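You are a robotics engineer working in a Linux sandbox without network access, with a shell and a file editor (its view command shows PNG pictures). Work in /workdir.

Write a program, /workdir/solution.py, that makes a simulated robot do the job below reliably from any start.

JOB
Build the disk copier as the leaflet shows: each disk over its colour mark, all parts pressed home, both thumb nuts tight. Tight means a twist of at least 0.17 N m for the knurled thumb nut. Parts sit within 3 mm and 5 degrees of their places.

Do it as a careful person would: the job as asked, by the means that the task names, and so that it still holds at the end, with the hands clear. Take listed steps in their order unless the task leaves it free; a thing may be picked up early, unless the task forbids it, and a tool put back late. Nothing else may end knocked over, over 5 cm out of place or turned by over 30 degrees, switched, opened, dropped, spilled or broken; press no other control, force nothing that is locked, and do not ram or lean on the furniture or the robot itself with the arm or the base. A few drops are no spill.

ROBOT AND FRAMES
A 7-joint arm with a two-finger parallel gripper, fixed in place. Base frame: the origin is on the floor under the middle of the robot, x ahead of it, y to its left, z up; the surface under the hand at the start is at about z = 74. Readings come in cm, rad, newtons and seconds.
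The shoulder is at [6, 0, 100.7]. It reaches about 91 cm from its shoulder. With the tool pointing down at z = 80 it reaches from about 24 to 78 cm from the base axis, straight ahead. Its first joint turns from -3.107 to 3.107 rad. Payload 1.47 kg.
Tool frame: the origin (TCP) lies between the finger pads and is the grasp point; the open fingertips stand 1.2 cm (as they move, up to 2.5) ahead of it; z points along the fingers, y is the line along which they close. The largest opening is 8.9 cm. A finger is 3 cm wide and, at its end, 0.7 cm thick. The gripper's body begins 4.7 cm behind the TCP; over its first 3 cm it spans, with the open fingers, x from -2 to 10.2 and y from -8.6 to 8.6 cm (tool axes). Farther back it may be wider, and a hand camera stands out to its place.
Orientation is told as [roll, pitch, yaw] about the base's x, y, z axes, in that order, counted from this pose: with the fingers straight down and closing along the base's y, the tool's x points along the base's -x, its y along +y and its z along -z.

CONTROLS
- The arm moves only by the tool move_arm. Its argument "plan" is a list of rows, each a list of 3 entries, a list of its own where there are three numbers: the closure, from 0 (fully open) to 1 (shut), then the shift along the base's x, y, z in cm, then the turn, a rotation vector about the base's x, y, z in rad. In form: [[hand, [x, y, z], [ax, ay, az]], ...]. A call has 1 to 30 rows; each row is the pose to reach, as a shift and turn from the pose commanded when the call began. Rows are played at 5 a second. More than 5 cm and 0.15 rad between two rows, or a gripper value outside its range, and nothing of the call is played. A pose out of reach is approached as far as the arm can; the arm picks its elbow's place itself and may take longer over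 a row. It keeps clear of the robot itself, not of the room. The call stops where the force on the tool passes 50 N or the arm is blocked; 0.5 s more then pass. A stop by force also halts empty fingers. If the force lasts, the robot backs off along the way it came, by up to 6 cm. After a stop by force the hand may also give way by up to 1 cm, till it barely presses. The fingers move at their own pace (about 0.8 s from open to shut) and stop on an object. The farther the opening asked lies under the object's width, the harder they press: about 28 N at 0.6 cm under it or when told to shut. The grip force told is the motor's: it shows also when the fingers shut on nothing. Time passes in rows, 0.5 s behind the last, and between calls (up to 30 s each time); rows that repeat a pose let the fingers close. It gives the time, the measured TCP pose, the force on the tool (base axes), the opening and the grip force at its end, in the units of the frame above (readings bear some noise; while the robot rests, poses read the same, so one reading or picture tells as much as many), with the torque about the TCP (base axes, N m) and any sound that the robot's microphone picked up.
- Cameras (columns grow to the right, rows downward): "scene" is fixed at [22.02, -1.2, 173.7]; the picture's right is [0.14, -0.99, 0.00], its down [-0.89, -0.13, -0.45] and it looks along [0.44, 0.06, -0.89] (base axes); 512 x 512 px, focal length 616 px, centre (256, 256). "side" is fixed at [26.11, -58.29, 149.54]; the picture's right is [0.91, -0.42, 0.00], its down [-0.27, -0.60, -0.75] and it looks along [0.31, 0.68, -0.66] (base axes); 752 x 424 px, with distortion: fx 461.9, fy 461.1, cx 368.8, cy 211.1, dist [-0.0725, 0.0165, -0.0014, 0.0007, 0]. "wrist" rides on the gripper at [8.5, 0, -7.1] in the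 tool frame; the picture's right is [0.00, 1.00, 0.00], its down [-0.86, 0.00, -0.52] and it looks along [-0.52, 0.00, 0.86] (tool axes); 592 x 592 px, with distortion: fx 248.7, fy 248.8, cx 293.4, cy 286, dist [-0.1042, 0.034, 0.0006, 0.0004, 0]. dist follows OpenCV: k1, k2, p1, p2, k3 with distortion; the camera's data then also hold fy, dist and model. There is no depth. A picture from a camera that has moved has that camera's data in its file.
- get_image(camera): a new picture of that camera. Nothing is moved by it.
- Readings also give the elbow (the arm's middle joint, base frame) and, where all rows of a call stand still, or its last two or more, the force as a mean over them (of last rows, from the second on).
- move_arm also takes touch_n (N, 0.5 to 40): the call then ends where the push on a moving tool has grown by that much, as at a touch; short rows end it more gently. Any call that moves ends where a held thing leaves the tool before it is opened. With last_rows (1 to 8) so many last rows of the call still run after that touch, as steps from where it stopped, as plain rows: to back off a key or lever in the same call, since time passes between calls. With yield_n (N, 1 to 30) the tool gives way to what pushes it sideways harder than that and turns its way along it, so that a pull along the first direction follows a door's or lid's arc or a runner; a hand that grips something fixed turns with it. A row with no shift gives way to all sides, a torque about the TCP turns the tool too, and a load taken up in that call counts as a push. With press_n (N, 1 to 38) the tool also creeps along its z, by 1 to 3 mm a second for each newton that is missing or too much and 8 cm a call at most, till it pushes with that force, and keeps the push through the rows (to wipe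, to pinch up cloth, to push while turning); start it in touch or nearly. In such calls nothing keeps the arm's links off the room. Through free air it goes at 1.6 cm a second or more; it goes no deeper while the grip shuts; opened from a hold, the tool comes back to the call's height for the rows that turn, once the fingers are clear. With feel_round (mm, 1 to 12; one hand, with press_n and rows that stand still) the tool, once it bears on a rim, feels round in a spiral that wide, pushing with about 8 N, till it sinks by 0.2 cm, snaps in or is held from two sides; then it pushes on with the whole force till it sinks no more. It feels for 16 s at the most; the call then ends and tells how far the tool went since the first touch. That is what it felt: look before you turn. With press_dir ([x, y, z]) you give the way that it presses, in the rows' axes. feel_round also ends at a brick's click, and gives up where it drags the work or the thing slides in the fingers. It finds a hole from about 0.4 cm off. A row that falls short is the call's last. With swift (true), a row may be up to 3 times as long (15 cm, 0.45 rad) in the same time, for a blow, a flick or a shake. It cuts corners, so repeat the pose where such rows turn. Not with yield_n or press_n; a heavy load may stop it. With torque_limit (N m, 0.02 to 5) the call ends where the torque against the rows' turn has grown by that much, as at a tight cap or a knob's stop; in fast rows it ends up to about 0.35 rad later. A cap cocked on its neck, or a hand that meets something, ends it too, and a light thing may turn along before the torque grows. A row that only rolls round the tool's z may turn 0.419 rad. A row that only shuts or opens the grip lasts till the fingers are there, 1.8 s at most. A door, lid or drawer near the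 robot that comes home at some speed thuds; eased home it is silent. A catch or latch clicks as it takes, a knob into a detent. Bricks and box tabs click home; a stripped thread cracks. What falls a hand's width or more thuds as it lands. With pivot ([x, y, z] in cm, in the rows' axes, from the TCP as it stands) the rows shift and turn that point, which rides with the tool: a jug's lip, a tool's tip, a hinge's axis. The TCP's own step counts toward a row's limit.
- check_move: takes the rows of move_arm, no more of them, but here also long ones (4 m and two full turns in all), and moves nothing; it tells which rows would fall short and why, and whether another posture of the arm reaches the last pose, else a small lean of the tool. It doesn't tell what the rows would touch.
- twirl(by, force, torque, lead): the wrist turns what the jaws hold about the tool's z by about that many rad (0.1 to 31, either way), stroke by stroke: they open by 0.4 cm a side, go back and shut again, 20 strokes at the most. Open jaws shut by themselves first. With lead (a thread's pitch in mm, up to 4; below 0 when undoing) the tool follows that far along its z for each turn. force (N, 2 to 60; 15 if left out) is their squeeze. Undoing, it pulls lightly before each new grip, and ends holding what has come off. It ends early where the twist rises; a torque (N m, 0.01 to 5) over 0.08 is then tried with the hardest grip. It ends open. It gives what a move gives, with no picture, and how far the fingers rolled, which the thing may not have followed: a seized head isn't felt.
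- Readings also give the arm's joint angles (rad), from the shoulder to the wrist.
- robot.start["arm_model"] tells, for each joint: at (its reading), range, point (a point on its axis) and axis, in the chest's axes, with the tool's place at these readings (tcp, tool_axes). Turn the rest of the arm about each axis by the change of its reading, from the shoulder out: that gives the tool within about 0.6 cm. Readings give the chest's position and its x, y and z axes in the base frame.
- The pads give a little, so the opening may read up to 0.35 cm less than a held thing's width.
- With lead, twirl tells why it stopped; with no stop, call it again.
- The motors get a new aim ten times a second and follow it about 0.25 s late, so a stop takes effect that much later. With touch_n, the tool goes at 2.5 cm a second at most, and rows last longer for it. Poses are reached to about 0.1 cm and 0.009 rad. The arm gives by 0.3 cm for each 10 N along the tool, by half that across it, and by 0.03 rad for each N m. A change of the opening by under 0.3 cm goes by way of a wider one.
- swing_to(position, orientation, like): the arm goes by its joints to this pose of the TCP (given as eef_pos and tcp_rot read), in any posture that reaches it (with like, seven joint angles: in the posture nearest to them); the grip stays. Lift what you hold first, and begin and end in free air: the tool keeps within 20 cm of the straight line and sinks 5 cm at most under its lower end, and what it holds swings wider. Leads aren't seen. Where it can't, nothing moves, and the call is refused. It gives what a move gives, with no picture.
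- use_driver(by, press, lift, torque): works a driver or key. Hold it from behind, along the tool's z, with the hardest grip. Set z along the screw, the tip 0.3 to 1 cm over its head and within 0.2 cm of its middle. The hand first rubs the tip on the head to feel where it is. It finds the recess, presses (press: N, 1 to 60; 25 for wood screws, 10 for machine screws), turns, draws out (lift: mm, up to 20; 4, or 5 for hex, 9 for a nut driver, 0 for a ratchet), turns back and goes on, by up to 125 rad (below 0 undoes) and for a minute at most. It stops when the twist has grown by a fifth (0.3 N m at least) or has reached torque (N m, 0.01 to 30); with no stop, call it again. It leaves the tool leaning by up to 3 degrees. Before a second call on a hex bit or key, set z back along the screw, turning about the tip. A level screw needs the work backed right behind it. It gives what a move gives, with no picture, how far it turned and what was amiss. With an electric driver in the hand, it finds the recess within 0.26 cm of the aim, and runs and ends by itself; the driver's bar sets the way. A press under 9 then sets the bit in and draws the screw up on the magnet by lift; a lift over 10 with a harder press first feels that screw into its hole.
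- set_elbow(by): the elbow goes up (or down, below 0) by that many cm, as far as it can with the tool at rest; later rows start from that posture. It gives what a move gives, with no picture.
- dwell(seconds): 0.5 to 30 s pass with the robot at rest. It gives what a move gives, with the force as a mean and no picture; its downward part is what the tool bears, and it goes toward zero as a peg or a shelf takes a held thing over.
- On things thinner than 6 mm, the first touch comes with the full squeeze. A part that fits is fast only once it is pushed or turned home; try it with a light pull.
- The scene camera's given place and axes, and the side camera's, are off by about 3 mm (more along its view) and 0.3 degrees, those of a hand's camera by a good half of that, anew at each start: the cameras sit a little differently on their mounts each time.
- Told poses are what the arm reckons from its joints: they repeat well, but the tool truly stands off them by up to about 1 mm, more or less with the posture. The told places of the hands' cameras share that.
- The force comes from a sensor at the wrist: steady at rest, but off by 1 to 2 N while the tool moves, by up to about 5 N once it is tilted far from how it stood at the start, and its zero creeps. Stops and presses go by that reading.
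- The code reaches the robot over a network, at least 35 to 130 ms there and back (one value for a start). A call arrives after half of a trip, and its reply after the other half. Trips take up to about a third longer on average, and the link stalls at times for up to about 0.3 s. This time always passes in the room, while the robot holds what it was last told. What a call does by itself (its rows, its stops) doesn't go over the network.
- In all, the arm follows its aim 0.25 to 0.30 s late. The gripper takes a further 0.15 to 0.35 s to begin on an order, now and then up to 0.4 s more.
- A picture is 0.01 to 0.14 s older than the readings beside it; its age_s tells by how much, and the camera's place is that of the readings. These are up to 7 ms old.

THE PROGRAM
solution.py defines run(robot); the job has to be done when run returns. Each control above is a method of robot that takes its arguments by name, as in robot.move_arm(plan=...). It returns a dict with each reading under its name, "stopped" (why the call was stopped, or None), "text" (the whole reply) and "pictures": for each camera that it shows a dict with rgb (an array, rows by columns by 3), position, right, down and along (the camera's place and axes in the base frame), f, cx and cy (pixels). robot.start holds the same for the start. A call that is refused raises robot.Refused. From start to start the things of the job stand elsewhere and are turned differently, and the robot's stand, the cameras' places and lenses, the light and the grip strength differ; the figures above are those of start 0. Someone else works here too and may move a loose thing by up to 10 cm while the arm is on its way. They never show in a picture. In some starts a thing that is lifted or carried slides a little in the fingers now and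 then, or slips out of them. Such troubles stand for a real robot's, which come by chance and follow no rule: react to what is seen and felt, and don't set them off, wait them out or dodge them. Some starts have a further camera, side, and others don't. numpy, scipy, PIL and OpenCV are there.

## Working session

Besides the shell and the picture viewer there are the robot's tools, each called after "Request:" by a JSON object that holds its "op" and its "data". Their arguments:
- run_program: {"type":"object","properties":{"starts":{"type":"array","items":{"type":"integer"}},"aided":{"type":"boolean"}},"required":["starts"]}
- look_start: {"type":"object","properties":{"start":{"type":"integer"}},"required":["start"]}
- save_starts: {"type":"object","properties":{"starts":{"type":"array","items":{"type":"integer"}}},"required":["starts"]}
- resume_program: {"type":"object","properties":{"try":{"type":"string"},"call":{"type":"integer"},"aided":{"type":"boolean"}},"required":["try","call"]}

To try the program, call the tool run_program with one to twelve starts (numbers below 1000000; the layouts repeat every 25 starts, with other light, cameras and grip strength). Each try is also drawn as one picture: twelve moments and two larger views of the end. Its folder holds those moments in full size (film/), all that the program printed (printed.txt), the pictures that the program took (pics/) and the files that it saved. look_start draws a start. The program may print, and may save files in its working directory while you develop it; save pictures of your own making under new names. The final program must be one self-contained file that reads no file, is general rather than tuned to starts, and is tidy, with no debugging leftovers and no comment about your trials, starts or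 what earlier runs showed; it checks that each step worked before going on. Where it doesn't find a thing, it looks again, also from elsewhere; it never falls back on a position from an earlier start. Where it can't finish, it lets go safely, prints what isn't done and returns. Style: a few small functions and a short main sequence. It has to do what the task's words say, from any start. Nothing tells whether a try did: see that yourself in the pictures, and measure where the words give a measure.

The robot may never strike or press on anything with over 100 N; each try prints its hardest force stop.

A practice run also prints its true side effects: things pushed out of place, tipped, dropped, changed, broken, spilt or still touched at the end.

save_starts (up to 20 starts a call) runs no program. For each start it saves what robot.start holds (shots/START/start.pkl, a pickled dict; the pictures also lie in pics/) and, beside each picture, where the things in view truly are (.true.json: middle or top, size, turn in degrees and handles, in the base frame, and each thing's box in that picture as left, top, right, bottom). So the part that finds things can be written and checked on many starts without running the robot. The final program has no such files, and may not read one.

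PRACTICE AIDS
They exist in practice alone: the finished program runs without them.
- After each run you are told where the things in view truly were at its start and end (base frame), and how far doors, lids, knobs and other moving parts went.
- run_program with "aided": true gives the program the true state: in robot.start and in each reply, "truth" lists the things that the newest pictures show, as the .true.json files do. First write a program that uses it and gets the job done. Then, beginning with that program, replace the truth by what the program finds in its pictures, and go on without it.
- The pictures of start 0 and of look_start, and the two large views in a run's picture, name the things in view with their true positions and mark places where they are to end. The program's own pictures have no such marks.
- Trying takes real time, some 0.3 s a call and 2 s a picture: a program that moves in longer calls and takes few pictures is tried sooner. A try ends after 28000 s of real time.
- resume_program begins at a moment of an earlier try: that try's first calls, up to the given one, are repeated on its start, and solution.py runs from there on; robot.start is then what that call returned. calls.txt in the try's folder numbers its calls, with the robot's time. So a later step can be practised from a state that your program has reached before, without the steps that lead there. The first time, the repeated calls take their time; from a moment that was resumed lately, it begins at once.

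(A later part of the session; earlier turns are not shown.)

```bash
cd /workdir && cat src/10_geometry.py src/20_parts.py
```

```text
"""Builds the disk copier: finds the parts, fits them in the leaflet's order, tightens the nuts.

Lengths are in cm, angles in rad. A pose is a 4 x 4 matrix; a part's frame has its origin in the
middle of its underside and the axes of the copier's base when the part is fitted.
"""
import itertools
from collections import namedtuple

import cv2
import numpy as np
from scipy import ndimage, optimize
from scipy.spatial.transform import Rotation

PI = np.pi
X, Y, Z = np.eye(3)
DOWN = np.diag([-1.0, 1.0, -1.0, 1.0])
BOX_EDGES = [(i, i | bit) for i in range(8) for bit in (1, 2, 4) if not i & bit]


class Trouble(Exception):
    """A step did not work."""


# ---------------------------------------------------------------- geometry

def shift(*offset):
    pose = np.eye(4)
    pose[:3, 3] = np.hstack(offset)
    return pose


def turn(vector):
    pose = np.eye(4)
    pose[:3, :3] = Rotation.from_rotvec(vector).as_matrix()
    return pose


def flat(x, y, z, yaw):
    return shift(x, y, z) @ turn(yaw * Z)


def frame(origin, axes):
    pose = shift(origin)
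    u, _, vt = np.linalg.svd(np.transpose(axes))
    pose[:3, :3] = u @ vt
    return pose


def inverse(pose):
    return np.linalg.inv(pose)


def apply(pose, points):
    return np.asarray(points) @ pose[:3, :3].T + pose[:3, 3]


def unit(vectors):
    return vectors / (np.linalg.norm(vectors, axis=-1, keepdims=True) + 1e-12)


def rotation_between(a, b):
    return Rotation.from_matrix(b[..., :3, :3] @ np.swapaxes(a[..., :3, :3], -1, -2)).as_rotvec()


def nearly(a, b, distance, angle):
    return np.linalg.norm((a - b)[:3, 3]) < distance and np.linalg.norm(rotation_between(a, b)) < angle


def heading(vector):
    return np.arctan2(vector[..., 1], vector[..., 0])


def wrap(angle):
    return (angle + PI) % (2 * PI) - PI


class Boxes(namedtuple("Boxes", "poses halves")):
    """A solid made of boxes."""

    def at(self, pose):
        return Boxes(pose @ self.poses, self.halves)

    def corners(self):
        signs = np.array(list(itertools.product((-1, 1), repeat=3)))
        local = signs * self.halves[:, None]
        return (local @ self.poses[:, :3, :3].swapaxes(1, 2) + self.poses[:, None, :3, 3]).reshape(-1, 3)


def union(solids):
    solids = list(solids)
    return Boxes(np.concatenate([s.poses for s in solids]), np.concatenate([s.halves for s in solids]))


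def box(x, y, z):
    """The box that spans three ranges; a single number stands for the range from minus it to it."""
    spans = np.array([(-r, r) if np.isscalar(r) else sorted(r) for r in (x, y, z)], float)
    return Boxes(shift(spans.mean(1))[None], np.diff(spans).T / 2)


def cylinder(radius, z, x=0.0, y=0.0):
    slat = box(radius * np.cos(PI / 8), radius * np.sin(PI / 8), z)
    return union(slat.at(flat(x, y, 0, k * PI / 4)) for k in range(4))


def span(solid):
    heights = solid.corners()[:, 2]
    return heights.min(), heights.max()


def distances(points, solid):
    """How far each point is from each of a solid's boxes."""
    axes = solid.poses[:, :3, :3]
    local = (points @ np.hstack(axes)).reshape(*points.shape[:-1], len(axes), 3) - np.einsum("oi,oij->oj", solid.poses[:, :3, 3], axes)
    return np.linalg.norm(np.maximum(abs(local) - solid.halves, 0), axis=-1)


def gap(poses, halves, others, reach=1.5):
    """For each of n placings of a solid, given as (n, m, 4, 4) poses, its distance from others."""
    n, m, o = np.nonzero(distances(poses[..., :3, 3], others) < np.linalg.norm(halves, axis=1)[:, None] + reach)
    a, b = poses[n, m, :3, :3].swapaxes(1, 2), others.poses[o, :3, :3].swapaxes(1, 2)
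    axes = np.concatenate([a, b, unit(np.cross(a[:, :, None], b[:, None]).reshape(-1, 9, 3) + 1e-6 * a[:, :1])], axis=1)
    apart = (abs(axes @ (poses[n, m] - others.poses[o])[:, :3, 3:]) - abs(axes @ a.swapaxes(1, 2)) @ halves[m, :, None]
             - abs(axes @ b.swapaxes(1, 2)) @ others.halves[o, :, None])
    result = np.full(len(poses), reach)
    np.minimum.at(result, n, apart[..., 0].max(axis=1, initial=-99))
    return result


def ray_hits(origins, steps, solids, shrink=0.0):
    """The share of each step at which it enters the first of the solids; inf where it meets none."""
    axes = solids.poses[:, :3, :3]
    start = np.einsum("...oi,oij->...oj", np.asarray(origins)[..., None, :] - solids.poses[:, :3, 3], axes)
    step = np.einsum("...i,oij->...oj", steps, axes) + 1e-12
    halves = np.maximum(solids.halves - shrink, 0)
    near, far = (-np.sign(step) * halves - start) / step, (np.sign(step) * halves - start) / step
    enter, leave = near.max(-1), far.min(-1)
    return np.where((enter < leave) & (enter > 0), enter, np.inf).min(-1)


def outline(solid):
    """The edges of a solid's boxes, as pairs of points."""
    edges = solid.corners().reshape(-1, 8, 3)[:, BOX_EDGES].reshape(-1, 2, 3)
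    edges = np.unique(edges.round(4), axis=0)
    return edges[np.linalg.norm(edges[:, 1] - edges[:, 0], axis=1) > 1e-3]


def ring(radius, x, y, z, count=12):
    angles = np.linspace(0, 2 * PI, count + 1)
    radius = radius / np.cos(PI / count)
    points = np.c_[x + radius * np.cos(angles), y + radius * np.sin(angles), np.full(count + 1, z)]
    return np.stack([points[:-1], points[1:]], axis=1)


# ---------------------------------------------------------------- the kit

# solid: what it fills; edges: what shows of it; grips: solids with the axis to pinch them along;
# alike: the turns that leave it the same; marks: eight points on its top that lack its colour, and eight that have it.
Shape = namedtuple("Shape", "solid edges colour grips alike marks", defaults=((), (np.eye(4),), np.zeros((0, 3))))
HALF_TURNS = [turn(k * PI * Z) for k in range(2)]
QUARTER_TURNS = [turn(k * PI / 2 * Z) for k in range(4)]
ATTITUDES = [turn(k * PI / 2 * axis) for k, axis in ((0, X), (1, X), (-1, X), (1, Y), (-1, Y), (2, X))]
DISK_COLOURS = ("red", "orange", "yellow", "green", "blue", "white")
NUTS = ("left nut", "right nut")
LOOSE = ("fan", "power module", "heat sink", *NUTS)
LEAFLETS = ("first leaflet", "second leaflet", "third leaflet")
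DISK_X = -5.02 + 1.7 * np.arange(6)
POST_X, POST_TOP, STUD_TOP = 12.0, 14.7, 15.9
TABLE, BOARD, SLAB, RESTS = 74.0, 2.48, 1.8, 1.2
WIDEST = 8.9

# Where each part ends on the base, in the leaflet's order; mouth is the height at which it enters.
Seat = namedtuple("Seat", "x y z yaw mouth snaps", defaults=(False,))
SEATS = {
    "power module": Seat(9.8, -2.8, 2.7, 0, 3.1, True), "heat sink": Seat(9.8, 2.8, 2.7, 0, 3.1, True),
    "outer memory": Seat(7.5, 0, 2.7, 0, 3.2, True), "inner memory": Seat(5.6, 0, 2.7, 0, 3.2, True),
    "fan": Seat(-7.43, 0, 2.5, 0, 3.7),
    "boot stick": Seat(-11.35, -3.41, 2.7, 0, 3.3, True), "dust filter": Seat(-9.82, 0, 2.5, 0, 3.85),
    "back wall": Seat(-0.77, 3.72, 1.1, 0, 2.5), "front wall": Seat(-0.77, -3.72, 1.1, PI, 2.5),
    **{f"{colour} disk": Seat(x, 0, 3.12, 0, 9.9, True) for colour, x in zip(DISK_COLOURS, DISK_X)},
    "top bar": Seat(0, 0, POST_TOP, 0, STUD_TOP),
    "left nut": Seat(-POST_X, 0, POST_TOP + 0.6, 0, STUD_TOP),
    "right nut": Seat(POST_X, 0, POST_TOP + 0.6, 0, STUD_TOP),
}


def edges_of(*solids):
    return np.concatenate([outline(solid) for solid in solids])


def patch(x, y, z, half_x, half_y):
    return box((x - half_x, x + half_x), (y - half_y, y + half_y), (z, z))


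def face_ring(radius, x, z):
    return ring(radius, 0, z, x, 16)[..., [2, 0, 1]]


def base_shape():
    rims = [(9.8, 2.8, 3.09, 1.48, 1.49), (9.8, -2.8, 3.07, 1.4, 1.79), (7.5, 0, 3.16, 0.37, 3.69),
            (5.6, 0, 3.16, 0.37, 3.69), (-7.52, 0, 3.65, 0.97, 3.31), (-9.9, 0, 3.83, 0.485, 3.41),
            (-11.47, -3.44, 3.29, 0.46, 0.9)]
    marks = [patch(x, -4.68, BOARD, 0.5, 0.37) for x in DISK_X]
    tongues = [patch(x, -0.7, 3.045, 0.11, 1.51) for x in DISK_X]
    slots = [patch(-0.78, y, BOARD, 5.25, 0.22) for y in (-3.77, 3.77)]
    body = box(12.91, 4.95, (0, BOARD - 0.03))
    sockets = [box((x - a, x + a), (y - b, y + b), (0, z)) for x, y, z, a, b in rims]
    posts = [cylinder(r, (0, z), x) for x in (-POST_X, POST_X) for r, z in ((0.63, POST_TOP), (0.27, STUD_TOP))]
    rings = [ring(r, x, 0, z) for x in (-POST_X, POST_X) for r, z in ((0.6, POST_TOP), (0.15, STUD_TOP))]
    edges = edges_of(body, *marks, *tongues, *slots, *(patch(*rim) for rim in rims))
    return Shape(union([body, *sockets, *posts]), np.concatenate([edges, *rings]), "dark")


def block_shape(x, y, z, colour, alike, prints=()):
    body = box(x / 2, y / 2, z)
    grips = [(body, axis) for axis in range(3) if 2 * body.halves[0, axis] < WIDEST - 1]
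    return Shape(body, np.concatenate([outline(body), *prints]), colour, grips, alike)


def tabbed_shape(thick, wide, high, tab, top, colour, alike, prints):
    """A plate with a tab on its upper edge."""
    body, lug = box(thick / 2, wide / 2, (0, high)), box(thick / 2, tab, (high, top))
    path = [(-wide / 2, 0), (-wide / 2, high), (tab[0], high), (tab[0], top), (tab[1], top), (tab[1], high),
            (wide / 2, high), (wide / 2, 0)]
    a, b = (np.c_[np.full(8, side * thick / 2), path] for side in (-1, 1))
    edges = [np.stack(pair, axis=1) for pair in ((a, b), (a, np.roll(a, 1, 0)), (b, np.roll(b, 1, 0)))]
    both = union([body, lug])
    return Shape(both, np.concatenate(edges + prints), colour, [(body, 1), (lug, 1), (both, 0)], alike)


def disk_shape(colour):
    panels = [box((x, x), 3.09, (0.3, 9.3)) for x in (-0.47, 0.47)] + [box((0.47, 0.47), 2.6, (2.55, 8.46))]
    return tabbed_shape(0.94, 7.0, 10.0, (-2.86, -0.56), 11.47, colour, [np.eye(4)], [edges_of(*panels)])


def power_shape():
    caps = [ring(0.39, 0, y, 1.8, 8) for y in (-0.7, 0.7)]
    marks = np.concatenate([ring(r, 0, y, 1.8, 4)[:, 0] for r in (0.1, 0.47) for y in (-0.7, 0.7)])
    return block_shape(2.2, 3.0, (0, 1.8), "black", HALF_TURNS, caps)._replace(marks=marks)


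def sink_shape():
    rows = (-0.78, -0.26, 0.26, 0.78)
    slits = union(box((1.2, 1.2), (y - 0.08, y + 0.08), (0.4, 2.0)) for y in rows)
    sides = [outline(slits.at(quarter)) for quarter in QUARTER_TURNS]
    tops = [outline(patch(0, y, 2.0, 1.2, 0.08).at(quarter)) for y in rows for quarter in QUARTER_TURNS[:2]]
    return block_shape(2.4, 2.4, (0, 2.0), "gold", QUARTER_TURNS, sides + tops)


def memory_shape():
    card = box(0.06, 3.4, (0, 3.0))
    chips = [box(0.14, (y - 0.66, y + 0.66), (0.9, 2.78)) for y in (-2.47, -0.83, 0.83, 2.47)]
    contacts = [box(0.07, y, (0, 0.5)) for y in ((-3.25, 0.85), (1.05, 3.25))]
    body = box(0.15, 3.4, (0, 3.0))
    return Shape(union([card, *chips]), edges_of(card, *chips, *contacts), "black", [(body, 1), (body, 0)])


def stick_shape():
    shape = block_shape(0.78, 1.64, (1.14, 4.46), "purple", [np.eye(4)])
    return shape._replace(solid=union([shape.solid, box(0.22, 0.6, (0, 1.14))]))


def wall_shape():
    plate = box(5.2, 0.2, (0, 8.8))
    ribs = [box((max(x - 0.3, -5.2), min(x + 0.3, 5.2)), (-0.6, -0.2), (1.6, 8.25)) for x in np.arange(-3, 4) * 1.7]
    return Shape(union([plate, *ribs]), edges_of(plate, *ribs), "grey", [(box(5.2, (-0.6, 0.2), (0, 8.8)), 1)])


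def nut_shape():
    rings = [ring(r, 0, 0, z, count) for z in (0, 1.2) for r, count in ((1.2, 16), (0.26, 6))]
    return Shape(cylinder(1.2, (0, 1.2)), np.concatenate(rings), "gold", [(box(0.4, 1.2, (0, 1.2)), 1)],
                 [turn(k * PI / 6 * Z) for k in range(6)], np.concatenate([ring(r, 0, 0, 1.2, 8)[:, 0] for r in (0.08, 0.7)]))


def slab_shape(*prints):
    body = box(7.34, 13.45, (0, SLAB))
    return Shape(body, edges_of(body, *prints), "beige")


def leaflet_shape():
    sheet = box(21, (0, 0.3), (0, 29.7)).at(turn(-0.51 * X))
    return Shape(sheet, outline(sheet), "paper")


SHAPES = {
    **dict.fromkeys(LEAFLETS, leaflet_shape()),
    "battery": Shape(box(11.4, 3.1, (0, 3.1)), None, "dark"),
    "cell holder": Shape(union([box(1.85, 4.25, (0, 1.4)), box(1.0, 3.4, (1.4, 2.5))]), None, "pink"),
    "base": base_shape(),
    "rack": slab_shape(),
    "tray": slab_shape(patch(-4.5, 7.0, SLAB, 0.79, 3.07)),
    "power module": power_shape(),
    "heat sink": sink_shape(),
    "outer memory": memory_shape(), "inner memory": memory_shape(),
    "fan": block_shape(1.5, 6.0, (0, 6.0), "black", HALF_TURNS,
                       [face_ring(r, side * x, 3.0) for r, x in ((2.77, 0.75), (1.05, 0.75)) for side in (-1, 1)]),
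    "boot stick": stick_shape(),
    "dust filter": tabbed_shape(0.46, 6.16, 6.18, (-1.06, 1.06), 7.78, "white", HALF_TURNS,
                                [face_ring(2.67, x, 3.0) for x in (-0.23, 0.23)]),
    "back wall": wall_shape(), "front wall": wall_shape(),
    **{f"{colour} disk": disk_shape(colour) for colour in DISK_COLOURS},
    "top bar": block_shape(26.2, 4.78, (0, 0.6), "dark", HALF_TURNS,
                           [ring(0.33, x, 0, 0.6, 8) for x in (-POST_X, POST_X)]),
    "left nut": nut_shape(), "right nut": nut_shape(),
}

MARKS = np.array([[(x + k, -4.68, BOARD) for k in (-0.2, 0, 0.2)] for x in DISK_X])      # the base's colour marks
RACK_FRONT = box(7.34, (-13.45, 5.5), (0, SLAB))      # what the disks leave in sight of the rack

# The slots of the rack and the tray, in their frames.
FAN_SLOT = flat(-4.5, 7.0, 0.4, 0)
DISK_SLOTS = [flat(x, 9.0, 0.4, 0) for x in 2.4 * (np.arange(6) - 2.5)]
SLOTS = {
    "back wall": ("rack", flat(0, 0.5, 0.4, 0)), "front wall": ("rack", flat(0, -5.0, 0.4, 0)),
    "dust filter": ("rack", flat(0, -11.0, 0.4, PI / 2)), "boot stick": ("tray", flat(-5.0, -9.5, 1.0, 0)),
    "inner memory": ("tray", flat(0.5, 7.0, 0.8, 0)), "outer memory": ("tray", flat(4.5, 7.0, 0.8, 0)),
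}


LENS = frame([8.5, 0, -7.05], [Y, [-0.856, 0, -0.517], [-0.517, 0, 0.856]])      # the camera in the tool frame


def fingertip(opening):
    """How far the fingertips stand ahead of the TCP."""
    return np.sqrt(5.14 ** 2 - (opening / 2 - 1) ** 2) - 2.59


def hand_solid(inner, outer=None):
    """The gripper and its camera in the tool frame, for all openings from inner to outer."""
    outer = inner if outer is None else outer
    tip, a, b = max(fingertip(inner), fingertip(outer)), inner / 2, outer / 2
    finger = union([box(1.5, (a, b + 0.7), (tip - 4.7, tip)), box(0.85, (a, b + 1.3), (tip - 4.7, tip - 0.95)),
                    box(1.4, (a, b + 1.7), (-5, tip - 3.9)), box(1.4, (a, b + 3.3), (-6, tip - 5.0)),
                    box(1.4, (a, 5.1 + 0.41 * outer), (-9, tip - 6.0))])
    body = [box((-2.1, 3.0), 5.2, (-7.7, -4.7)), box((-2.6, 3.2), 5.2, (-10, -7.7)), box((-3.1, 3.5), 5.0, (-12.5, -10)),
            box(3.75, 4.7, (-29, -12.5)), box((-5.7, -3), 1.55, (-11.4, -8.15)),
            box((7.0, 10.8), 1.5, (-10.4, -6.4)), box((3, 8), 0.6, (-12.8, -9))]
    return union([finger, finger.at(turn(PI * Z)), *body])
```

```bash
cd /workdir && cat src/30_vision.py src/35_find.py
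```

```text
# ---------------------------------------------------------------- pictures

GAMMA = 2.2


class View:
    """A picture with its camera; hand is the solid that hides part of it."""

    def __init__(self, picture, hand=None):
        u, _, vt = np.linalg.svd(np.array([picture[k] for k in ("right", "down", "along")]).T)
        self.told = shift(picture["position"])
        self.told[:3, :3] = u @ vt
        self.pose, self.hand = self.told, hand
        self.focal = np.array([picture["f"], picture.get("fy", picture["f"])])
        self.centre = np.array([picture["cx"], picture["cy"]]) - 0.5
        self.dist = picture.get("dist", np.zeros(5))
        self.rgb = np.asarray(picture["rgb"], np.float32)
        self.light = (self.rgb / 255) ** GAMMA
        self.eye = self.pose[:3, 3]

    def correct(self, mount):
        self.pose = self.told @ mount
        self.eye = self.pose[:3, 3]
        return self

    def project(self, points):
        local = (points - self.eye) @ self.pose[:3, :3]
        depth = np.maximum(local[..., 2], 1e-3)
        x, y = local[..., 0] / depth, local[..., 1] / depth
        k1, k2, p1, p2, k3 = self.dist
        r = x * x + y * y
        bend = 1 + r * (k1 + r * (k2 + r * k3))
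        bent = [x * bend + 2 * p1 * x * y + p2 * (r + 2 * x * x), y * bend + p1 * (r + 2 * y * y) + 2 * p2 * x * y]
        return np.clip(np.stack(bent, -1) * self.focal + self.centre, -1e4, 1e4)

    def frames(self, points, border=3):
        pixels = self.project(points)
        return ((pixels > border) & (pixels < np.array(self.rgb.shape[1::-1]) - 1 - border)).all(-1)

    def shows(self, points, solids):
        solids = solids if self.hand is None else union([solids, self.hand])
        seen = self.frames(points)
        seen[seen] = ray_hits(self.eye, points[seen] - self.eye, solids, 0.01) > 0.999
        return seen


def sample(image, pixels):
    grid = pixels.reshape(len(pixels), -1, 2).astype(np.float32)
    values = cv2.remap(image, grid, None, cv2.INTER_LINEAR, borderMode=cv2.BORDER_REPLICATE)
    return values.reshape(pixels.shape[:-1] + image.shape[2:])


def edge_points(edges, spacing):
    """Points along the edges, and the edges' directions there."""
    along = edges[:, 1] - edges[:, 0]
    counts = np.maximum(2, np.round(np.linalg.norm(along, axis=1) / spacing)).astype(int)
    which = np.repeat(np.arange(len(edges)), counts)
    share = np.concatenate([(np.arange(c) + 0.5) / c for c in counts])
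    return edges[which, 0] + along[which] * share[:, None], unit(along[which])


STEP = 0.5      # px between the samples of an edge profile


def edge_profiles(view, points, tangents, width):
    """How strong an edge the picture has beside each point, from 0 to 1, and the way across it."""
    pixels = view.project(points)
    along = unit(view.project(points + 0.01 * tangents) - pixels)
    across = along[:, ::-1] * (1, -1)
    offsets = np.arange(-width - 1, width + 2) * STEP
    line = pixels[:, None] + offsets[:, None] * across[:, None]
    light = sum(sample(view.light, line + k * along[:, None]) for k in (-1, 0, 1)) / 3
    level = ndimage.maximum_filter1d(light.mean(-1), 13, axis=1)[:, 1:-1] + 1e-4
    steps = np.linalg.norm(light[:, 2:] - light[:, :-2], axis=-1)
    return steps / (1.1 * level + 0.35 * level ** (1 - 1 / GAMMA)), across


Match = namedtuple("Match", "pose share count")      # share: of its edge points, how many were found


def twist(centre, amounts):
    """The motion by a shift and a turn about a centre."""
    return shift(centre + amounts[:3]) @ turn(amounts[3:]) @ shift(-centre)


def loose(xy, yaw, z=0.02, lean=0.001):
    """How far off a standing thing's pose may be: one row for each way that it can move."""
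    return np.diag([xy, xy, z, lean, lean, yaw])


def observe(views, points, tangents, solids, motions, scale):
    """Edge profiles at the points that show, and the px by which each of the motions carries them."""
    shown = [(view, view.shows(points, solids)) for view in views]
    shown = [(view, seen) for view, seen in shown if seen.any()]
    if not shown:
        return np.zeros((0, 25)), np.zeros((0, len(motions)))
    slides = [np.stack([view.project(points[seen] + 1e-3 * m[seen]) - view.project(points[seen]) for m in motions], 1)
              * 1e3 for view, seen in shown]
    spread = scale * np.percentile(np.linalg.norm(np.concatenate(slides), axis=(1, 2)), 80)
    width = int(np.clip(2 * spread / STEP, 12, 120))
    found = [edge_profiles(view, points[seen], tangents[seen], width) for view, seen in shown]
    return (np.concatenate([strength for strength, _ in found]),
            np.concatenate([np.einsum("nki,ni->nk", s, across) for s, (_, across) in zip(slides, found)]))


def best_amounts(profiles, slopes, prior, scale):
    """A narrowing random search for the amounts of motion that bring most points on to edges."""
    random = np.random.default_rng(0)
    telling = np.linalg.norm(slopes, axis=1)
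    keep = random.permutation(np.flatnonzero(telling >= 0.15 * np.percentile(telling, 95)))[:900]
    support, slopes = profiles[keep] / (profiles[keep] + 0.15), slopes[keep] / STEP
    rows, middle = np.arange(len(support))[:, None], support.shape[1] // 2
    tries = np.zeros((1, len(prior)))
    for count, size in ((1500, 1.0), (500, 0.35), (300, 0.12), (200, 0.05)):
        blur = np.clip(0.2 * size * scale * np.median(np.linalg.norm(slopes, axis=1)), 0.6, 4)
        sharp = ndimage.gaussian_filter1d(support, blur, axis=1) - ndimage.gaussian_filter1d(support, 7, axis=1)
        sharp[:, [0, -1]] = 0
        fresh = tries[np.arange(count) % len(tries)] + size * scale * random.normal(size=(count, len(prior)))
        tries = np.concatenate([tries, fresh])
        places = np.clip(np.rint(slopes @ tries.T).astype(int) + middle, 0, 2 * middle)
        scores = sharp[rows, places].mean(0) * np.exp(-0.02 * ((tries + prior) ** 2).sum(1))
        tries = tries[np.argsort(-scores)[:12]]
    return tries[0]


def nearest_edges(profiles):
    """For each profile, how many px off its nearest clear edge lies, and how clear it is."""
    offsets = (np.arange(profiles.shape[1]) - profiles.shape[1] // 2) * STEP
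    peaks = np.where(profiles >= ndimage.maximum_filter1d(profiles, 3, axis=1), profiles / (profiles + 0.15), 0)
    at = np.clip((peaks * np.exp(-offsets ** 2 / 4.5)).argmax(1), 1, len(offsets) - 2)
    rows = np.arange(len(profiles))
    a, b, c = (profiles[rows, at + k] for k in (-1, 0, 1))
    fine = np.clip((a - c) / (2 * (a - 2 * b + c) - 1e-9), -1, 1)
    return offsets[at] + fine * STEP, np.clip((b - 0.03) / 0.07, 0, 1)


def polish(offsets, weights, slopes, prior):
    """Robust least squares for the amounts of motion that close the offsets."""
    amounts = np.zeros(len(prior))
    for _ in range(8):
        w = weights / (1 + ((offsets - slopes @ amounts) / 0.6) ** 2)
        amounts = np.linalg.solve(slopes.T @ (w[:, None] * slopes) + 4 * np.eye(len(prior)),
                                  slopes.T @ (w * offsets) - 4 * prior)
    return amounts


def fit(shape, pose, views, others, doubt, centre=None, searches=(1.0, 0.3)):
    """Moves a shape, within the doubt about its pose, till its edges lie on those of the views."""
    length = np.linalg.norm(shape.edges[:, 1] - shape.edges[:, 0], axis=1).sum()
    points, tangents = edge_points(shape.edges, np.clip(length / 500, 0.2, 0.6))
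    centre = apply(pose, middle_of(shape)) if centre is None else centre
    total, now = np.zeros(len(doubt)), pose
    for scale in (*searches, 0, 0):
        world = apply(now, points)
        motions = [way[:3] + np.cross(way[3:], world - centre) for way in doubt]
        profiles, slopes = observe(views, world, tangents @ now[:3, :3].T, union([others, shape.solid.at(now)]),
                                   motions, scale)
        if len(profiles) < 12:
            return Match(pose, 0.0, 0)
        if scale:
            total += best_amounts(profiles, slopes, total, scale)
        else:
            offsets, weights = nearest_edges(profiles)
            amounts = polish(offsets, weights, slopes, total)
            total += amounts
        now = twist(centre, total @ doubt) @ pose
    return Match(now, float((weights * np.exp(-(offsets - slopes @ amounts) ** 2 / 1.0)).mean()), len(weights))


def middle_of(shape):
    corners = shape.solid.corners()
    return (corners.min(0) + corners.max(0)) / 2


# ---------------------------------------------------------------- finding things

# Redness and yellowness, their spread, and the range of the logarithm of lightness, with its softness.
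COLOURS = {
    "beige": (0.04, 0.15, 0.04, -1.1, 0.5, 0.1), "paper": (0.012, 0.045, 0.02, -0.25, 0.6, 0.08),
    "dark": (-0.05, -0.04, 0.14, -9, -0.6, 0.08), "black": (-0.02, -0.03, 0.1, -9, -0.85, 0.17),
    "gold": (0.2, 0.72, 0.24, -1.3, 0.6, 0.1), "purple": (0.27, -0.33, 0.16, -1.4, 0.4, 0.1),
    "pink": (0.24, 0.06, 0.08, -0.9, 0.4, 0.1), "grey": (-0.02, -0.02, 0.05, -0.8, -0.1, 0.08),
    "red": (0.95, 0.48, 0.25, -1.6, 0.3, 0.1), "orange": (0.62, 0.72, 0.2, -1.4, 0.4, 0.1),
    "yellow": (0.13, 0.9, 0.22, -1.2, 0.6, 0.1), "green": (-0.6, 0.25, 0.22, -1.6, 0.3, 0.1),
    "blue": (-0.3, -0.6, 0.25, -1.8, 0.3, 0.1), "white": (0.0, 0.02, 0.05, -0.3, 0.9, 0.1),
}


def white_of(views):
    """The colour of the gripper's grey body, at the lightness of the room's lighter surfaces."""
    body = np.mean([np.median(view.rgb[-60:, 200:400], axis=(0, 1)) for view in views], axis=0)
    return body / body.mean() * np.percentile([view.rgb[:450:4, ::4].mean(-1) for view in views], 75)


def likeness(rgb, colour):
    """How much white-balanced pixels look of a colour, from 0 to 1."""
    redness, yellowness, spread, darkest, lightest, soft = COLOURS[colour]
    r, g, b = np.moveaxis(rgb, -1, 0)
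    level = (r + g + b) / 3 + 0.045
    off = ((r - g) / level - redness) ** 2 + (((r + g) / 2 - b) / level - yellowness) ** 2
    light = np.log(level - 0.035)
    return np.exp(-(off / spread ** 2) ** 2 / 8) / (1 + np.exp((darkest - light) / soft) + np.exp((light - lightest) / soft))


def colour_layers(view, colour, white, covers):
    """For each pixel, its likeness to the colour and a weight: both are 0 where the hand or the covers are."""
    free = np.pad(np.ones(np.subtract(view.rgb.shape[:2], 2), np.float32), 1)
    solid = union([view.hand, *covers])
    ends = solid.corners().reshape(-1, 8, 3)[:, BOX_EDGES]
    points = np.linspace(ends[:, :, 0], ends[:, :, 1], 9, axis=1).reshape(len(ends), -1, 3)
    for pixels, ahead in zip(view.project(points), (points - view.eye) @ view.pose[:3, 2] > 1):
        if ahead.any():
            cv2.fillConvexPoly(free, cv2.convexHull(pixels[ahead].astype(np.int32)), 0)
    return np.dstack([free * likeness(cv2.GaussianBlur(view.rgb, None, 0.8) / white, colour), free]).astype(np.float32)


def colour_at(points, sights):
    """How much points look of a colour, on average over the sights: views with their colour layers."""
    sums = sum(sample(layers, view.project(points)) for view, layers in sights)
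    return sums[..., 0] / (sums[..., 1] + 0.7)


def probes(shape):
    """A shape's largest boxes, a width of border that suits it, and points just within them and at that width outside."""
    volumes = shape.solid.halves.prod(1)
    largest, random = np.argsort(-volumes)[:4], np.random.default_rng(0)
    body = Boxes(shape.solid.poses[largest], shape.solid.halves[largest])
    which = np.repeat(random.choice(len(largest), 24, p=volumes[largest] / volumes[largest].sum()), 4)
    surface = (random.uniform(-1, 1, (24, 1, 3)) * [(1, 1, 1), (1, -1, -1), (-1, 1, -1), (-1, -1, 1)]).reshape(-1, 3)
    surface /= abs(surface).max(1, keepdims=True)
    border = np.clip(0.1 * body.halves.max() + 0.3, 0.45, 1.2)
    inner, outer = (np.einsum("kij,kj->ki", body.poses[which, :3, :3], surface * np.maximum(body.halves[which] + grow, 0))
                    + body.poses[which, :3, 3] for grow in (-0.35 * border, border))
    return body, border, inner[:48], outer


def contrast(shape, poses, sights):
    """For each pose, how much more of its colour shows within a shape's outline than round it, and how well its marks show."""
    body, border, inner, outer = probes(shape)
    points = np.r_[inner, outer, shape.marks] @ poses[:, :3, :3].swapaxes(1, 2) + poses[:, None, :3, 3]
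    within, around, on_marks, by_marks = np.zeros((4, len(poses), 2))
    for view, layers in sights:
        eyes = np.einsum("nij,ni->nj", poses[:, :3, :3], view.eye - poses[:, :3, 3])[:, None]
        inside, outside, marks = np.split(sample(layers, view.project(points)), np.cumsum([len(inner), len(outer)]), axis=1)
        marks = marks * (unit(eyes - shape.marks)[..., 2:] > 0.25)
        within += inside.sum(1)
        around += (outside * (ray_hits(eyes, outer - eyes, body, -0.35 * border) == np.inf)[..., None]).sum(1)
        on_marks += marks[:, :8].sum(1)
        by_marks += marks[:, 8:].sum(1)
    marked = (by_marks[:, 0] - on_marks[:, 0] - 0.15 * by_marks[:, 1]) / (by_marks[:, 1] + 8)
    return within[:, 0] / (within[:, 1] + 25) - (around[:, 0] + 3) / (around[:, 1] + 10) + np.minimum(marked, 0.45)


def moved(poses, centres, amounts):
    """Poses after shifts and turns about centres."""
    turns = Rotation.from_rotvec(amounts[:, 3:]).as_matrix()
    result = poses.copy()
    result[:, :3] = turns @ poses[:, :3]
    result[:, :3, 3] += centres + amounts[:, :3] - np.einsum("nij,nj->ni", turns, centres)
    return result


def climb(shape, poses, sights, doubt, others):
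    """Lets the best of many poses climb, by steps within the doubt, to where the shape stands out most."""
    random, middle = np.random.default_rng(0), np.r_[middle_of(shape), 1]
    core = Boxes(shape.solid.poses[:1], np.maximum(shape.solid.halves[:1] - 0.4, 0))

    def merit(poses):
        sunk = np.minimum(gap(poses[:, None] @ core.poses, core.halves, others, 0.0), 0)
        return contrast(shape, poses, sights) + 0.5 * sunk

    merits = merit(poses)
    for count, size in zip(len(poses) / 25 * 0.8 ** np.arange(12), 0.82 ** np.arange(12)):
        keep = np.argsort(-merits)[:int(count) + 2]
        parents = np.repeat(poses[keep], 8, axis=0)
        young = moved(parents, (parents @ middle)[:, :3], size * random.normal(size=(len(parents), len(doubt))) @ doubt)
        family = np.concatenate([poses[keep, None], young.reshape(-1, 8, 4, 4)], axis=1)
        merits = np.c_[merits[keep], merit(young).reshape(-1, 8)]
        poses, merits = family[np.arange(len(keep)), merits.argmax(1)], merits.max(1)
    return poses[merits.argmax()], merits.max()


def search(shape, sights, points, others, rest=None, yaws=(-PI, PI), count=1500):
    """Where near the points a shape stands out most, and how much: in any attitude, or shifted and turned from a rest."""
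    random = np.random.default_rng(0)
    chances = colour_at(points, sights).ravel().astype(float) ** 3 + 1e-9
    spots = random.choice(points.reshape(-1, 3), count, p=chances / chances.sum())
    poses, step = np.tile(np.eye(4) if rest is None else rest, (count, 1, 1)), 0.25 + 0.15 * shape.solid.halves.max()
    if rest is None:
        poses[::2, :3, :3] = Rotation.random(count // 2, random).as_matrix()
    middles = (poses @ shape.solid.poses[0])[:, :3, 3]
    poses = moved(poses, middles, np.c_[(spots - middles) * (1, 1, rest is None), np.outer(random.uniform(*yaws, count), Z)])
    return climb(shape, poses, sights, loose(step, 0.25, step, 0.2) if rest is None else loose(step, 0.15, 0, 0), others)


def lattice(centre, reach, heights, step):
    """Points on a grid round the origin of a frame, at some heights; reach: one number, or one for x and one for y."""
    xs, ys = (np.arange(-r, r + step / 2, step) for r in np.broadcast_to(reach, 2))
    return apply(centre, np.stack(np.meshgrid(xs, ys, heights), -1).reshape(len(ys), -1, 3))


def top_of(shape):
    """The middle of a shape's top."""
    corners = shape.solid.corners()
    return corners[corners[:, 2] > corners[:, 2].max() - 0.01].mean(0)


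def resting(shape, spot, attitude):
    """The pose of a shape that lies on a spot in some attitude."""
    pose = attitude @ shift(-middle_of(shape))
    return shift(spot - span(shape.solid.at(pose))[0] * Z) @ pose


def locate(shape, spot, sights, others, floors):
    """How well a shape near a spot suits colours and edges, and its pose: flat on one of the floors, or leaning."""
    middle, views = middle_of(shape), [view for view, _ in sights]
    rough, _ = search(shape, sights, lattice(shift(spot), shape.solid.halves.max(), (-0.5, 0, 0.5), 0.3), others, count=600)
    spot = apply(rough, middle)
    points = lattice(shift(spot), 0.1, [0], 0.1)
    rests = [resting(shape, spot * (1, 1, 0) + floor * Z, attitude) for floor in floors for attitude in ATTITUDES]
    starts = [(*search(shape, sights, points, others, rest, count=150), loose(0.15, 0.08), 0.08)
              for rest in rests if abs(apply(rest, middle)[2] - spot[2]) < 1.2]
    rough, distinct = search(shape, sights, points, others, count=2000)[0], []
    for vector in Rotation.create_group("O").as_rotvec():
        pose = rough @ twist(middle, np.r_[0, 0, 0, vector])
        if not any(nearly(pose, other @ alike, 99, 0.1) for other in distinct for alike in shape.alike):
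            distinct.append(pose)
            starts.append((pose, contrast(shape, pose[None], sights)[0], loose(0.15, 0.1, 0.15, 0.1), 0))
    found, best = [], max(merit for _, merit, _, _ in starts)
    for pose, merit, doubt, bonus in starts:
        if merit > best - 0.25:
            match = fit(shape, pose, views, others, doubt)
            found.append((contrast(shape, match.pose[None], sights)[0] + match.share + bonus + 0.05 * pose[2, 2], match.pose))
    return max(found, key=lambda entry: entry[0])
```

```bash
cd /workdir && cat src/40_arm.py src/50_plan.py
```

```text
# ---------------------------------------------------------------- the arm

class Linkage:
    """The arm's kinematics, for many postures at once."""

    def __init__(self, start):
        model, chest = start["arm_model"], frame(start["chest position"], start["chest axes"])
        self.zero, self.limits = np.array(model["at"]), np.array(model["range"])
        self.points, self.axes = apply(chest, model["point"]), unit(np.array(model["axis"]) @ chest[:3, :3].T)
        self.tool = chest @ frame(model["tcp"], model["tool_axes"])
        pitch = self.axes[5]
        fore, wrist = (frame(self.points[5], [np.cross(pitch, along), pitch, along]) for along in self.axes[[4, 6]])
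        self.links = union([box(5, 8, (-18, 5)).at(fore), box(8, 12, (-40, -14)).at(fore),
                            box((-12.2, 4.5), 5, (-6, 8)).at(wrist)])
        self.carriers = [4, 4, 5]

    def motions(self, joints):
        """How each link has moved since the start."""
        turns = Rotation.from_rotvec(((joints - self.zero)[..., None] * self.axes).reshape(-1, 3))
        steps = np.tile(np.eye(4), (len(joints), 7, 1, 1))
        steps[..., :3, :3] = turns.as_matrix().reshape(-1, 7, 3, 3)
        steps[..., :3, 3] = self.points - np.einsum("njab,jb->nja", steps[..., :3, :3], self.points)
        for j in range(1, 7):
            steps[:, j] = steps[:, j - 1] @ steps[:, j]
        return steps

    def tools(self, joints):
        return self.motions(joints)[:, -1] @ self.tool

    def link_poses(self, joints):
        return self.motions(joints)[:, self.carriers] @ self.links.poses

    def solve(self, poses):
        """Postures with the elbow up for the tool's poses, and their margin to the limits (below 0: none)."""
        joints = np.tile([0, 0.5, 0, 1.4, 0, 1.2, 0.0], (len(poses), 1))
        joints[:, 0] = heading(poses[:, :3, 3] - 25 * poses[:, :3, 2] - self.points[0])
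        joints[:, 6] = joints[:, 0] - heading(poses[:, :3, 0])
        for _ in range(10):
            motions = self.motions(joints)
            tools = motions[:, -1] @ self.tool
            axes = np.einsum("njab,jb->nja", motions[..., :3, :3], self.axes)
            points = np.einsum("njab,jb->nja", motions[..., :3, :3], self.points) + motions[..., :3, 3]
            slopes = np.concatenate([np.cross(axes, tools[:, None, :3, 3] - points) / 30, axes], axis=2)
            slopes[:, 2] = 0
            error = np.c_[(poses - tools)[:, :3, 3] / 30, rotation_between(tools, poses)]
            step = slopes @ np.linalg.solve(slopes.swapaxes(1, 2) @ slopes + 1e-3 * np.eye(6), error[..., None])
            joints += np.clip(step[..., 0], -0.5, 0.5)
            joints[:, 3] = np.maximum(joints[:, 3], 0.55)
        joints[:, 6] = wrap(joints[:, 6])
        margins = np.c_[joints - self.limits[:, 0], self.limits[:, 1] - joints,
                        joints[:, 3] - 0.62, joints[:, 5] - 0.15, 1.9 - abs(joints[:, 4])]
        return joints, np.where(np.linalg.norm(error, axis=1) < 0.003, margins.min(1), -1)


def line(start, end, step=4.5):
    """The poses on the straight way from one pose to another."""
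    offset, swing = (end - start)[:3, 3], rotation_between(start, end)
    count = int(max(np.linalg.norm(offset) / step, np.linalg.norm(swing) / 0.14)) + 1
    return np.array([twist(start[:3, 3], np.r_[offset, swing] * k / count) @ start for k in range(1, count + 1)])


class Arm:
    """The robot's controls, in terms of tool poses; aim is the pose last commanded."""

    def __init__(self, robot):
        self.robot, self.linkage = robot, Linkage(robot.start)
        self.closure, self.mount, self.snaps = 0.0, np.eye(4), 0
        self.read(robot.start)
        self.aim, self.sure = self.pose, False

    def read(self, reply):
        self.reply, self.joints, self.opening = reply, np.array(reply["joint angles"]), reply["opening"]
        self.pose = shift(reply["eef_pos"]) @ turn(Rotation.from_euler("xyz", reply["tcp_rot"]).as_rotvec()) @ DOWN
        self.snaps += "heard: snap" in reply["text"]
        return reply["stopped"]

    def follow(self, poses, **options):
        """Goes through the poses and comes to rest; tells why it stopped, if it did."""
        poses = [*poses, poses[-1], poses[-1]]
        for first in range(0, len(poses), 30):
            rows = poses[first:first + 30]
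            plan = [[self.closure, (row - self.aim)[:3, 3].tolist(), rotation_between(self.aim, row).tolist()]
                    for row in rows]
            stopped = self.read(self.robot.move_arm(plan=plan, **options))
            if stopped:
                way = unit((rows[-1] - self.aim)[:3, 3])
                reached = shift(way * (way @ (self.pose - self.aim)[:3, 3])) @ self.aim
                self.aim, self.sure = self.pose if "the measured one" in stopped else reached, False
                return stopped
            self.aim = rows[-1]
        return None

    def move(self, pose, step=4.5, **options):
        return self.follow(line(self.aim, pose, step), **options)

    def rise(self, height, step=4.5, **options):
        return self.move(shift(0, 0, height) @ self.aim, step, **options)

    def twirl(self, angle, **options):
        stopped = self.read(self.robot.twirl(by=angle, **options))
        self.aim, self.sure, self.closure = self.pose, False, 1 - self.opening / WIDEST
        return stopped

    def open(self, width):
        self.closure = float(np.clip(1 - width / WIDEST, 0, 1))
        self.follow([self.aim])

    def settle(self):
        """In free air: takes up the planned posture and the exact aim, where the arm may have lost them."""
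        joints = self.linkage.solve(self.aim[None])[0][0]
        if not self.sure or abs(joints - self.joints).max() > 0.15:
            angles = Rotation.from_matrix((self.aim @ DOWN)[:3, :3]).as_euler("xyz")
            self.read(self.robot.swing_to(position=self.aim[:3, 3].tolist(), orientation=angles.tolist(),
                                          like=joints.tolist()))
            self.sure = True

    def look(self):
        """A picture of the hand's camera."""
        hand = hand_solid(self.opening)
        picture = self.robot.get_image(camera="wrist")["pictures"]["wrist"]
        return View(picture, Boxes(hand.poses[:-2], hand.halves[:-2]).at(self.pose)).correct(self.mount)


# ---------------------------------------------------------------- planning

REACH_IN, LET_GO = 0.8, 0.5      # how much wider than a part the fingers open to take it and to leave it


class Bench:
    """What is known of the things on the table; holders tells what each slotted part stands in."""

    def __init__(self):
        self.poses, self.holders, self.fixtures, self.seats = {}, {}, [], dict(SEATS)

    def solids(self, *without):
        things = [SHAPES[name].solid.at(pose) for name, pose in self.poses.items() if name not in without]
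        return union([box(150, 150, (TABLE - 5, TABLE)), *self.fixtures, *things])

    def middle(self):
        """The frame on the table halfway from the rack to the tray."""
        rack, tray = self.poses["rack"], self.poses["tray"]
        return flat(*(rack + tray)[:2, 3] / 2, TABLE, heading((tray - rack)[:3, 3]))

    def seat(self, name):
        return self.poses["base"] @ flat(*self.seats[name][:4])

    def put(self, name, pose, holder=None):
        self.poses[name], self.holders[name] = pose, holder

    def correct(self, name, pose):
        """Moves a thing together with all that stands in it."""
        change = pose @ inverse(self.poses[name])
        for other in self.poses:
            if name in (other, self.holders.get(other)):
                self.poses[other] = change @ self.poses[other]


def pinches(solid, axis, weight):
    """Ways to pinch a solid along an axis: its width, the tool's poses, and how poor a hold each one is."""
    low, high = solid.corners().min(0), solid.corners().max(0)
    half, closing = (high - low) / 2, np.eye(3)[axis]
    pad = np.array([(u, 0, -v) for u in np.arange(-1.35, 1.5, 0.3) for v in np.arange(0.1, 4.0, 0.2)])
    tips = []
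    for angle in np.arange(48) * PI / 24:
        along = turn(angle * closing)[:3, :3] @ (X if axis == 2 else Z)
        side = np.cross(closing, along)
        deep, wide = abs(along) @ half, abs(side) @ half
        depths = [d for d in (0.6, 0.8, 1.0, 1.25, 1.5, 1.8, 2.2, 2.6, 3.1, 3.7, 4.4, 5.2) if d < 2 * deep + 0.3]
        offsets = [s * k for s in (0.25, 0.5, 0.8, 1.1, 1.5, 2, 2.6, 3.4) if s < wide + 0.9 for k in (-1, 1)]
        pose = frame((low + high) / 2 - deep * along, [side, closing, along])
        tips += [pose @ shift(offset, 0, depth) for offset in [0] + offsets for depth in depths]
    tips = np.array(tips)
    touching = (distances(pad @ tips[:, :3, :3].swapaxes(1, 2) + tips[:, None, :3, 3], solid) == 0).any(-1)
    tips, touching = tips[touching.sum(1) > 3], touching[touching.sum(1) > 3]
    shares = touching / touching.sum(1, keepdims=True)
    middles = shares @ pad
    spread = np.sqrt(shares @ (pad ** 2).sum(1) - (middles ** 2).sum(1))
    lever = np.linalg.norm((np.einsum("nij,nj->ni", tips[:, :3, :3], middles) + tips[:, :3, 3] - weight)[:, :2], axis=1)
    depth = (touching * -pad[:, 2]).max(1) + (touching * (pad[:, 2] + 9)).max(1) - 8.8
    edge_on = half[axis] < 0.5
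    hold = (0.8 + 0.7 * lever) / spread + 2 / depth + 0.4 * middles[:, 0] ** 2 + 1.5 * edge_on
    tools = tips @ shift(0, 0, -fingertip(2 * half[axis]))
    return 2 * half[axis], np.concatenate([tools @ flip for flip in HALF_TURNS]), np.tile(hold, 2)


def lean_cost(tools):
    lean = np.arccos(np.clip(-tools[..., 2, 2], -1, 1))
    level = np.arcsin(np.clip(abs(tools[..., 2, 1]), 0, 1))
    return np.where((lean < 1.2) & (level < 0.9), lean + 2 * lean ** 2 + 3 * level, np.inf)


def tightness(linkage, tools, hand, rise, obstacles):
    """How cramped the arm is at each of the tool's poses and above them; inf where it cannot be there."""
    joints, margin = linkage.solve(tools)
    margin = np.minimum(margin, linkage.solve(shift(0, 0, rise) @ tools)[1])
    costs, able = np.full(len(tools), np.inf), margin > 0.04
    room = np.minimum(gap(tools[able, None] @ hand.poses, hand.halves, obstacles),
                      gap(linkage.link_poses(joints[able]), linkage.links.halves, obstacles) - 0.5)
    eyes, tips = (tools[able] @ LENS)[:, :3, 3], (tools[able] @ shift(3 * Z))[:, :3, 3]
    hidden = ray_hits(eyes + 2 * Z, tips - eyes, obstacles, -0.4) < 0.8
    cramp = 5 * np.maximum(0.3 - margin[able], 0) + 8 * np.maximum(0.55 - room, 0) ** 2 + hidden
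    costs[able] = np.where(room > 0.08, cramp, np.inf)
    return costs


def grasps_of(name):
    shape = SHAPES[name]
    grasps = [pinches(solid, axis, middle_of(shape)) for solid, axis in shape.grips]
    if name in NUTS:
        return [(width, np.concatenate([k @ tools for k in shape.alike]), np.tile(hold, len(shape.alike)))
                for width, tools, hold in grasps]
    return grasps


def turning_grasps():
    """The grasps in which a nut lies on the tool's axis."""
    tools = np.array([flat(0, 0, 0.2 + fingertip(2.4), k * PI / 12) @ DOWN for k in range(24)])
    return [(2.4, tools, np.zeros(24))]


Plan = namedtuple("Plan", "cost tool width goal")      # tool: its pose in the part's frame; goal: a number


def plan_carry(linkage, bench, name, grasps, goals, drawbacks, rise):
    """The best grasp with which a part can be taken from where it is to one of the goals."""
    shape, now, obstacles = SHAPES[name], bench.poses[name], bench.solids(name)
    best = Plan(np.inf, None, 0, None)
    for width, tools, hold in grasps:
        taking, leaving = hand_solid(width, width + REACH_IN), hand_solid(width, width + LET_GO)
        snug = hand_solid(width + 0.1)
        hold = hold + lean_cost(now @ tools)
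        tools, hold = tools[hold < best.cost], hold[hold < best.cost]
        pairs = hold[:, None] + lean_cost(goals @ tools[:, None]) + drawbacks
        order, pick = np.argsort(pairs, axis=None), np.full(len(tools), np.nan)
        for first in range(0, len(order), 150):
            batch = order[first:first + 150]
            if pairs.flat[batch[0]] >= best.cost:
                break
            grasp, goal = np.divmod(batch, len(goals))
            new = np.unique(grasp[np.isnan(pick[grasp])])
            if len(new):
                fits = gap(tools[new, None] @ snug.poses, snug.halves, shape.solid) > 0
                pick[new] = np.where(fits, tightness(linkage, now @ tools[new], taking, 4, obstacles), np.inf)
            costs = pairs.flat[batch] + pick[grasp]
            hopeful = costs < best.cost
            if hopeful.any():
                costs[hopeful] += tightness(linkage, goals[goal[hopeful]] @ tools[grasp[hopeful]], leaving, rise, obstacles)
                k = costs.argmin()
                if costs[k] < best.cost:
                    best = Plan(costs[k], tools[grasp[k]], width, goal[k])
    return best


def free_spots(bench, name, shoulder):
    """A few points with much room round them, on the tray and on the table between it and the rack."""
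    spots = np.r_[apply(bench.middle(), list(itertools.product(range(-16, 17, 2), range(-16, 5, 2), [0]))),
                  apply(bench.poses["tray"], list(itertools.product((-3, 0, 3), range(-9, 1, 3), [SLAB])))]
    things = bench.solids(name)
    higher = things.corners()[:, 2].reshape(-1, 8).max(1) > spots[:, 2:] + 0.2
    room = np.where(higher, distances(spots + 0.5 * Z, things), np.inf).min(1)
    merit = np.minimum(room, 10) - 0.1 * abs(np.linalg.norm((spots - shoulder)[:, :2], axis=1) - 52)
    chosen = []
    for spot in spots[np.argsort(-merit)][np.sort(-merit) < -2.5]:
        if all(np.linalg.norm(spot - other) > 9 for other in chosen):
            chosen.append(spot)
    return chosen[:3]


def raised(linkage, pose, level):
    """The pose lifted to a level, and drawn in as far as it takes to reach it there."""
    inward = unit((linkage.points[0] - pose[:3, 3]) * (1, 1, 0))
    poses = np.array([shift(k * inward + max(level - pose[2, 3], 0) * Z) @ pose for k in range(0, 30, 2)])
    return poses[np.argmax(linkage.solve(poses)[1] > 0.02)]


def plan_way(linkage, start, end, carried, obstacles):
    """Poses that lead the tool, with the solid that it carries, clear of the obstacles to the end."""
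    best, lowest = None, min(start[2, 3], end[2, 3])
    for level in lowest + np.arange(0, 45, 4):
        a, b = raised(linkage, start, level), raised(linkage, end, level)
        ends, margins = linkage.solve(np.array([a, b]))
        if margins.min() < -0.9:
            continue
        for count in range(1, 150):
            joints = np.linspace(*ends, count + 1)
            swing = linkage.tools(joints)
            if (np.linalg.norm(np.diff(swing[:, :3, 3], axis=0), axis=1).max() < 4.5
                    and np.linalg.norm(rotation_between(swing[:-1], swing[1:]), axis=1).max() < 0.14):
                break
        up, down = line(start, a), line(b, end)
        sides = np.concatenate([up, down])
        room = min(gap(swing[:, None] @ carried.poses, carried.halves, obstacles, 3).min(),
                   gap(linkage.link_poses(joints), linkage.links.halves, obstacles, 3).min(),
                   3 + 20 * gap(sides[:, None] @ carried.poses, carried.halves, obstacles).min())
        if best is None or room > best[0]:
            best = room, np.concatenate([up, swing[1:-1], [b], down])
        if room > 2.9:
            break
    if best is None or best[0] < 0.5:
        raise Trouble("there is no clear way for the arm")
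    return best[1]
```

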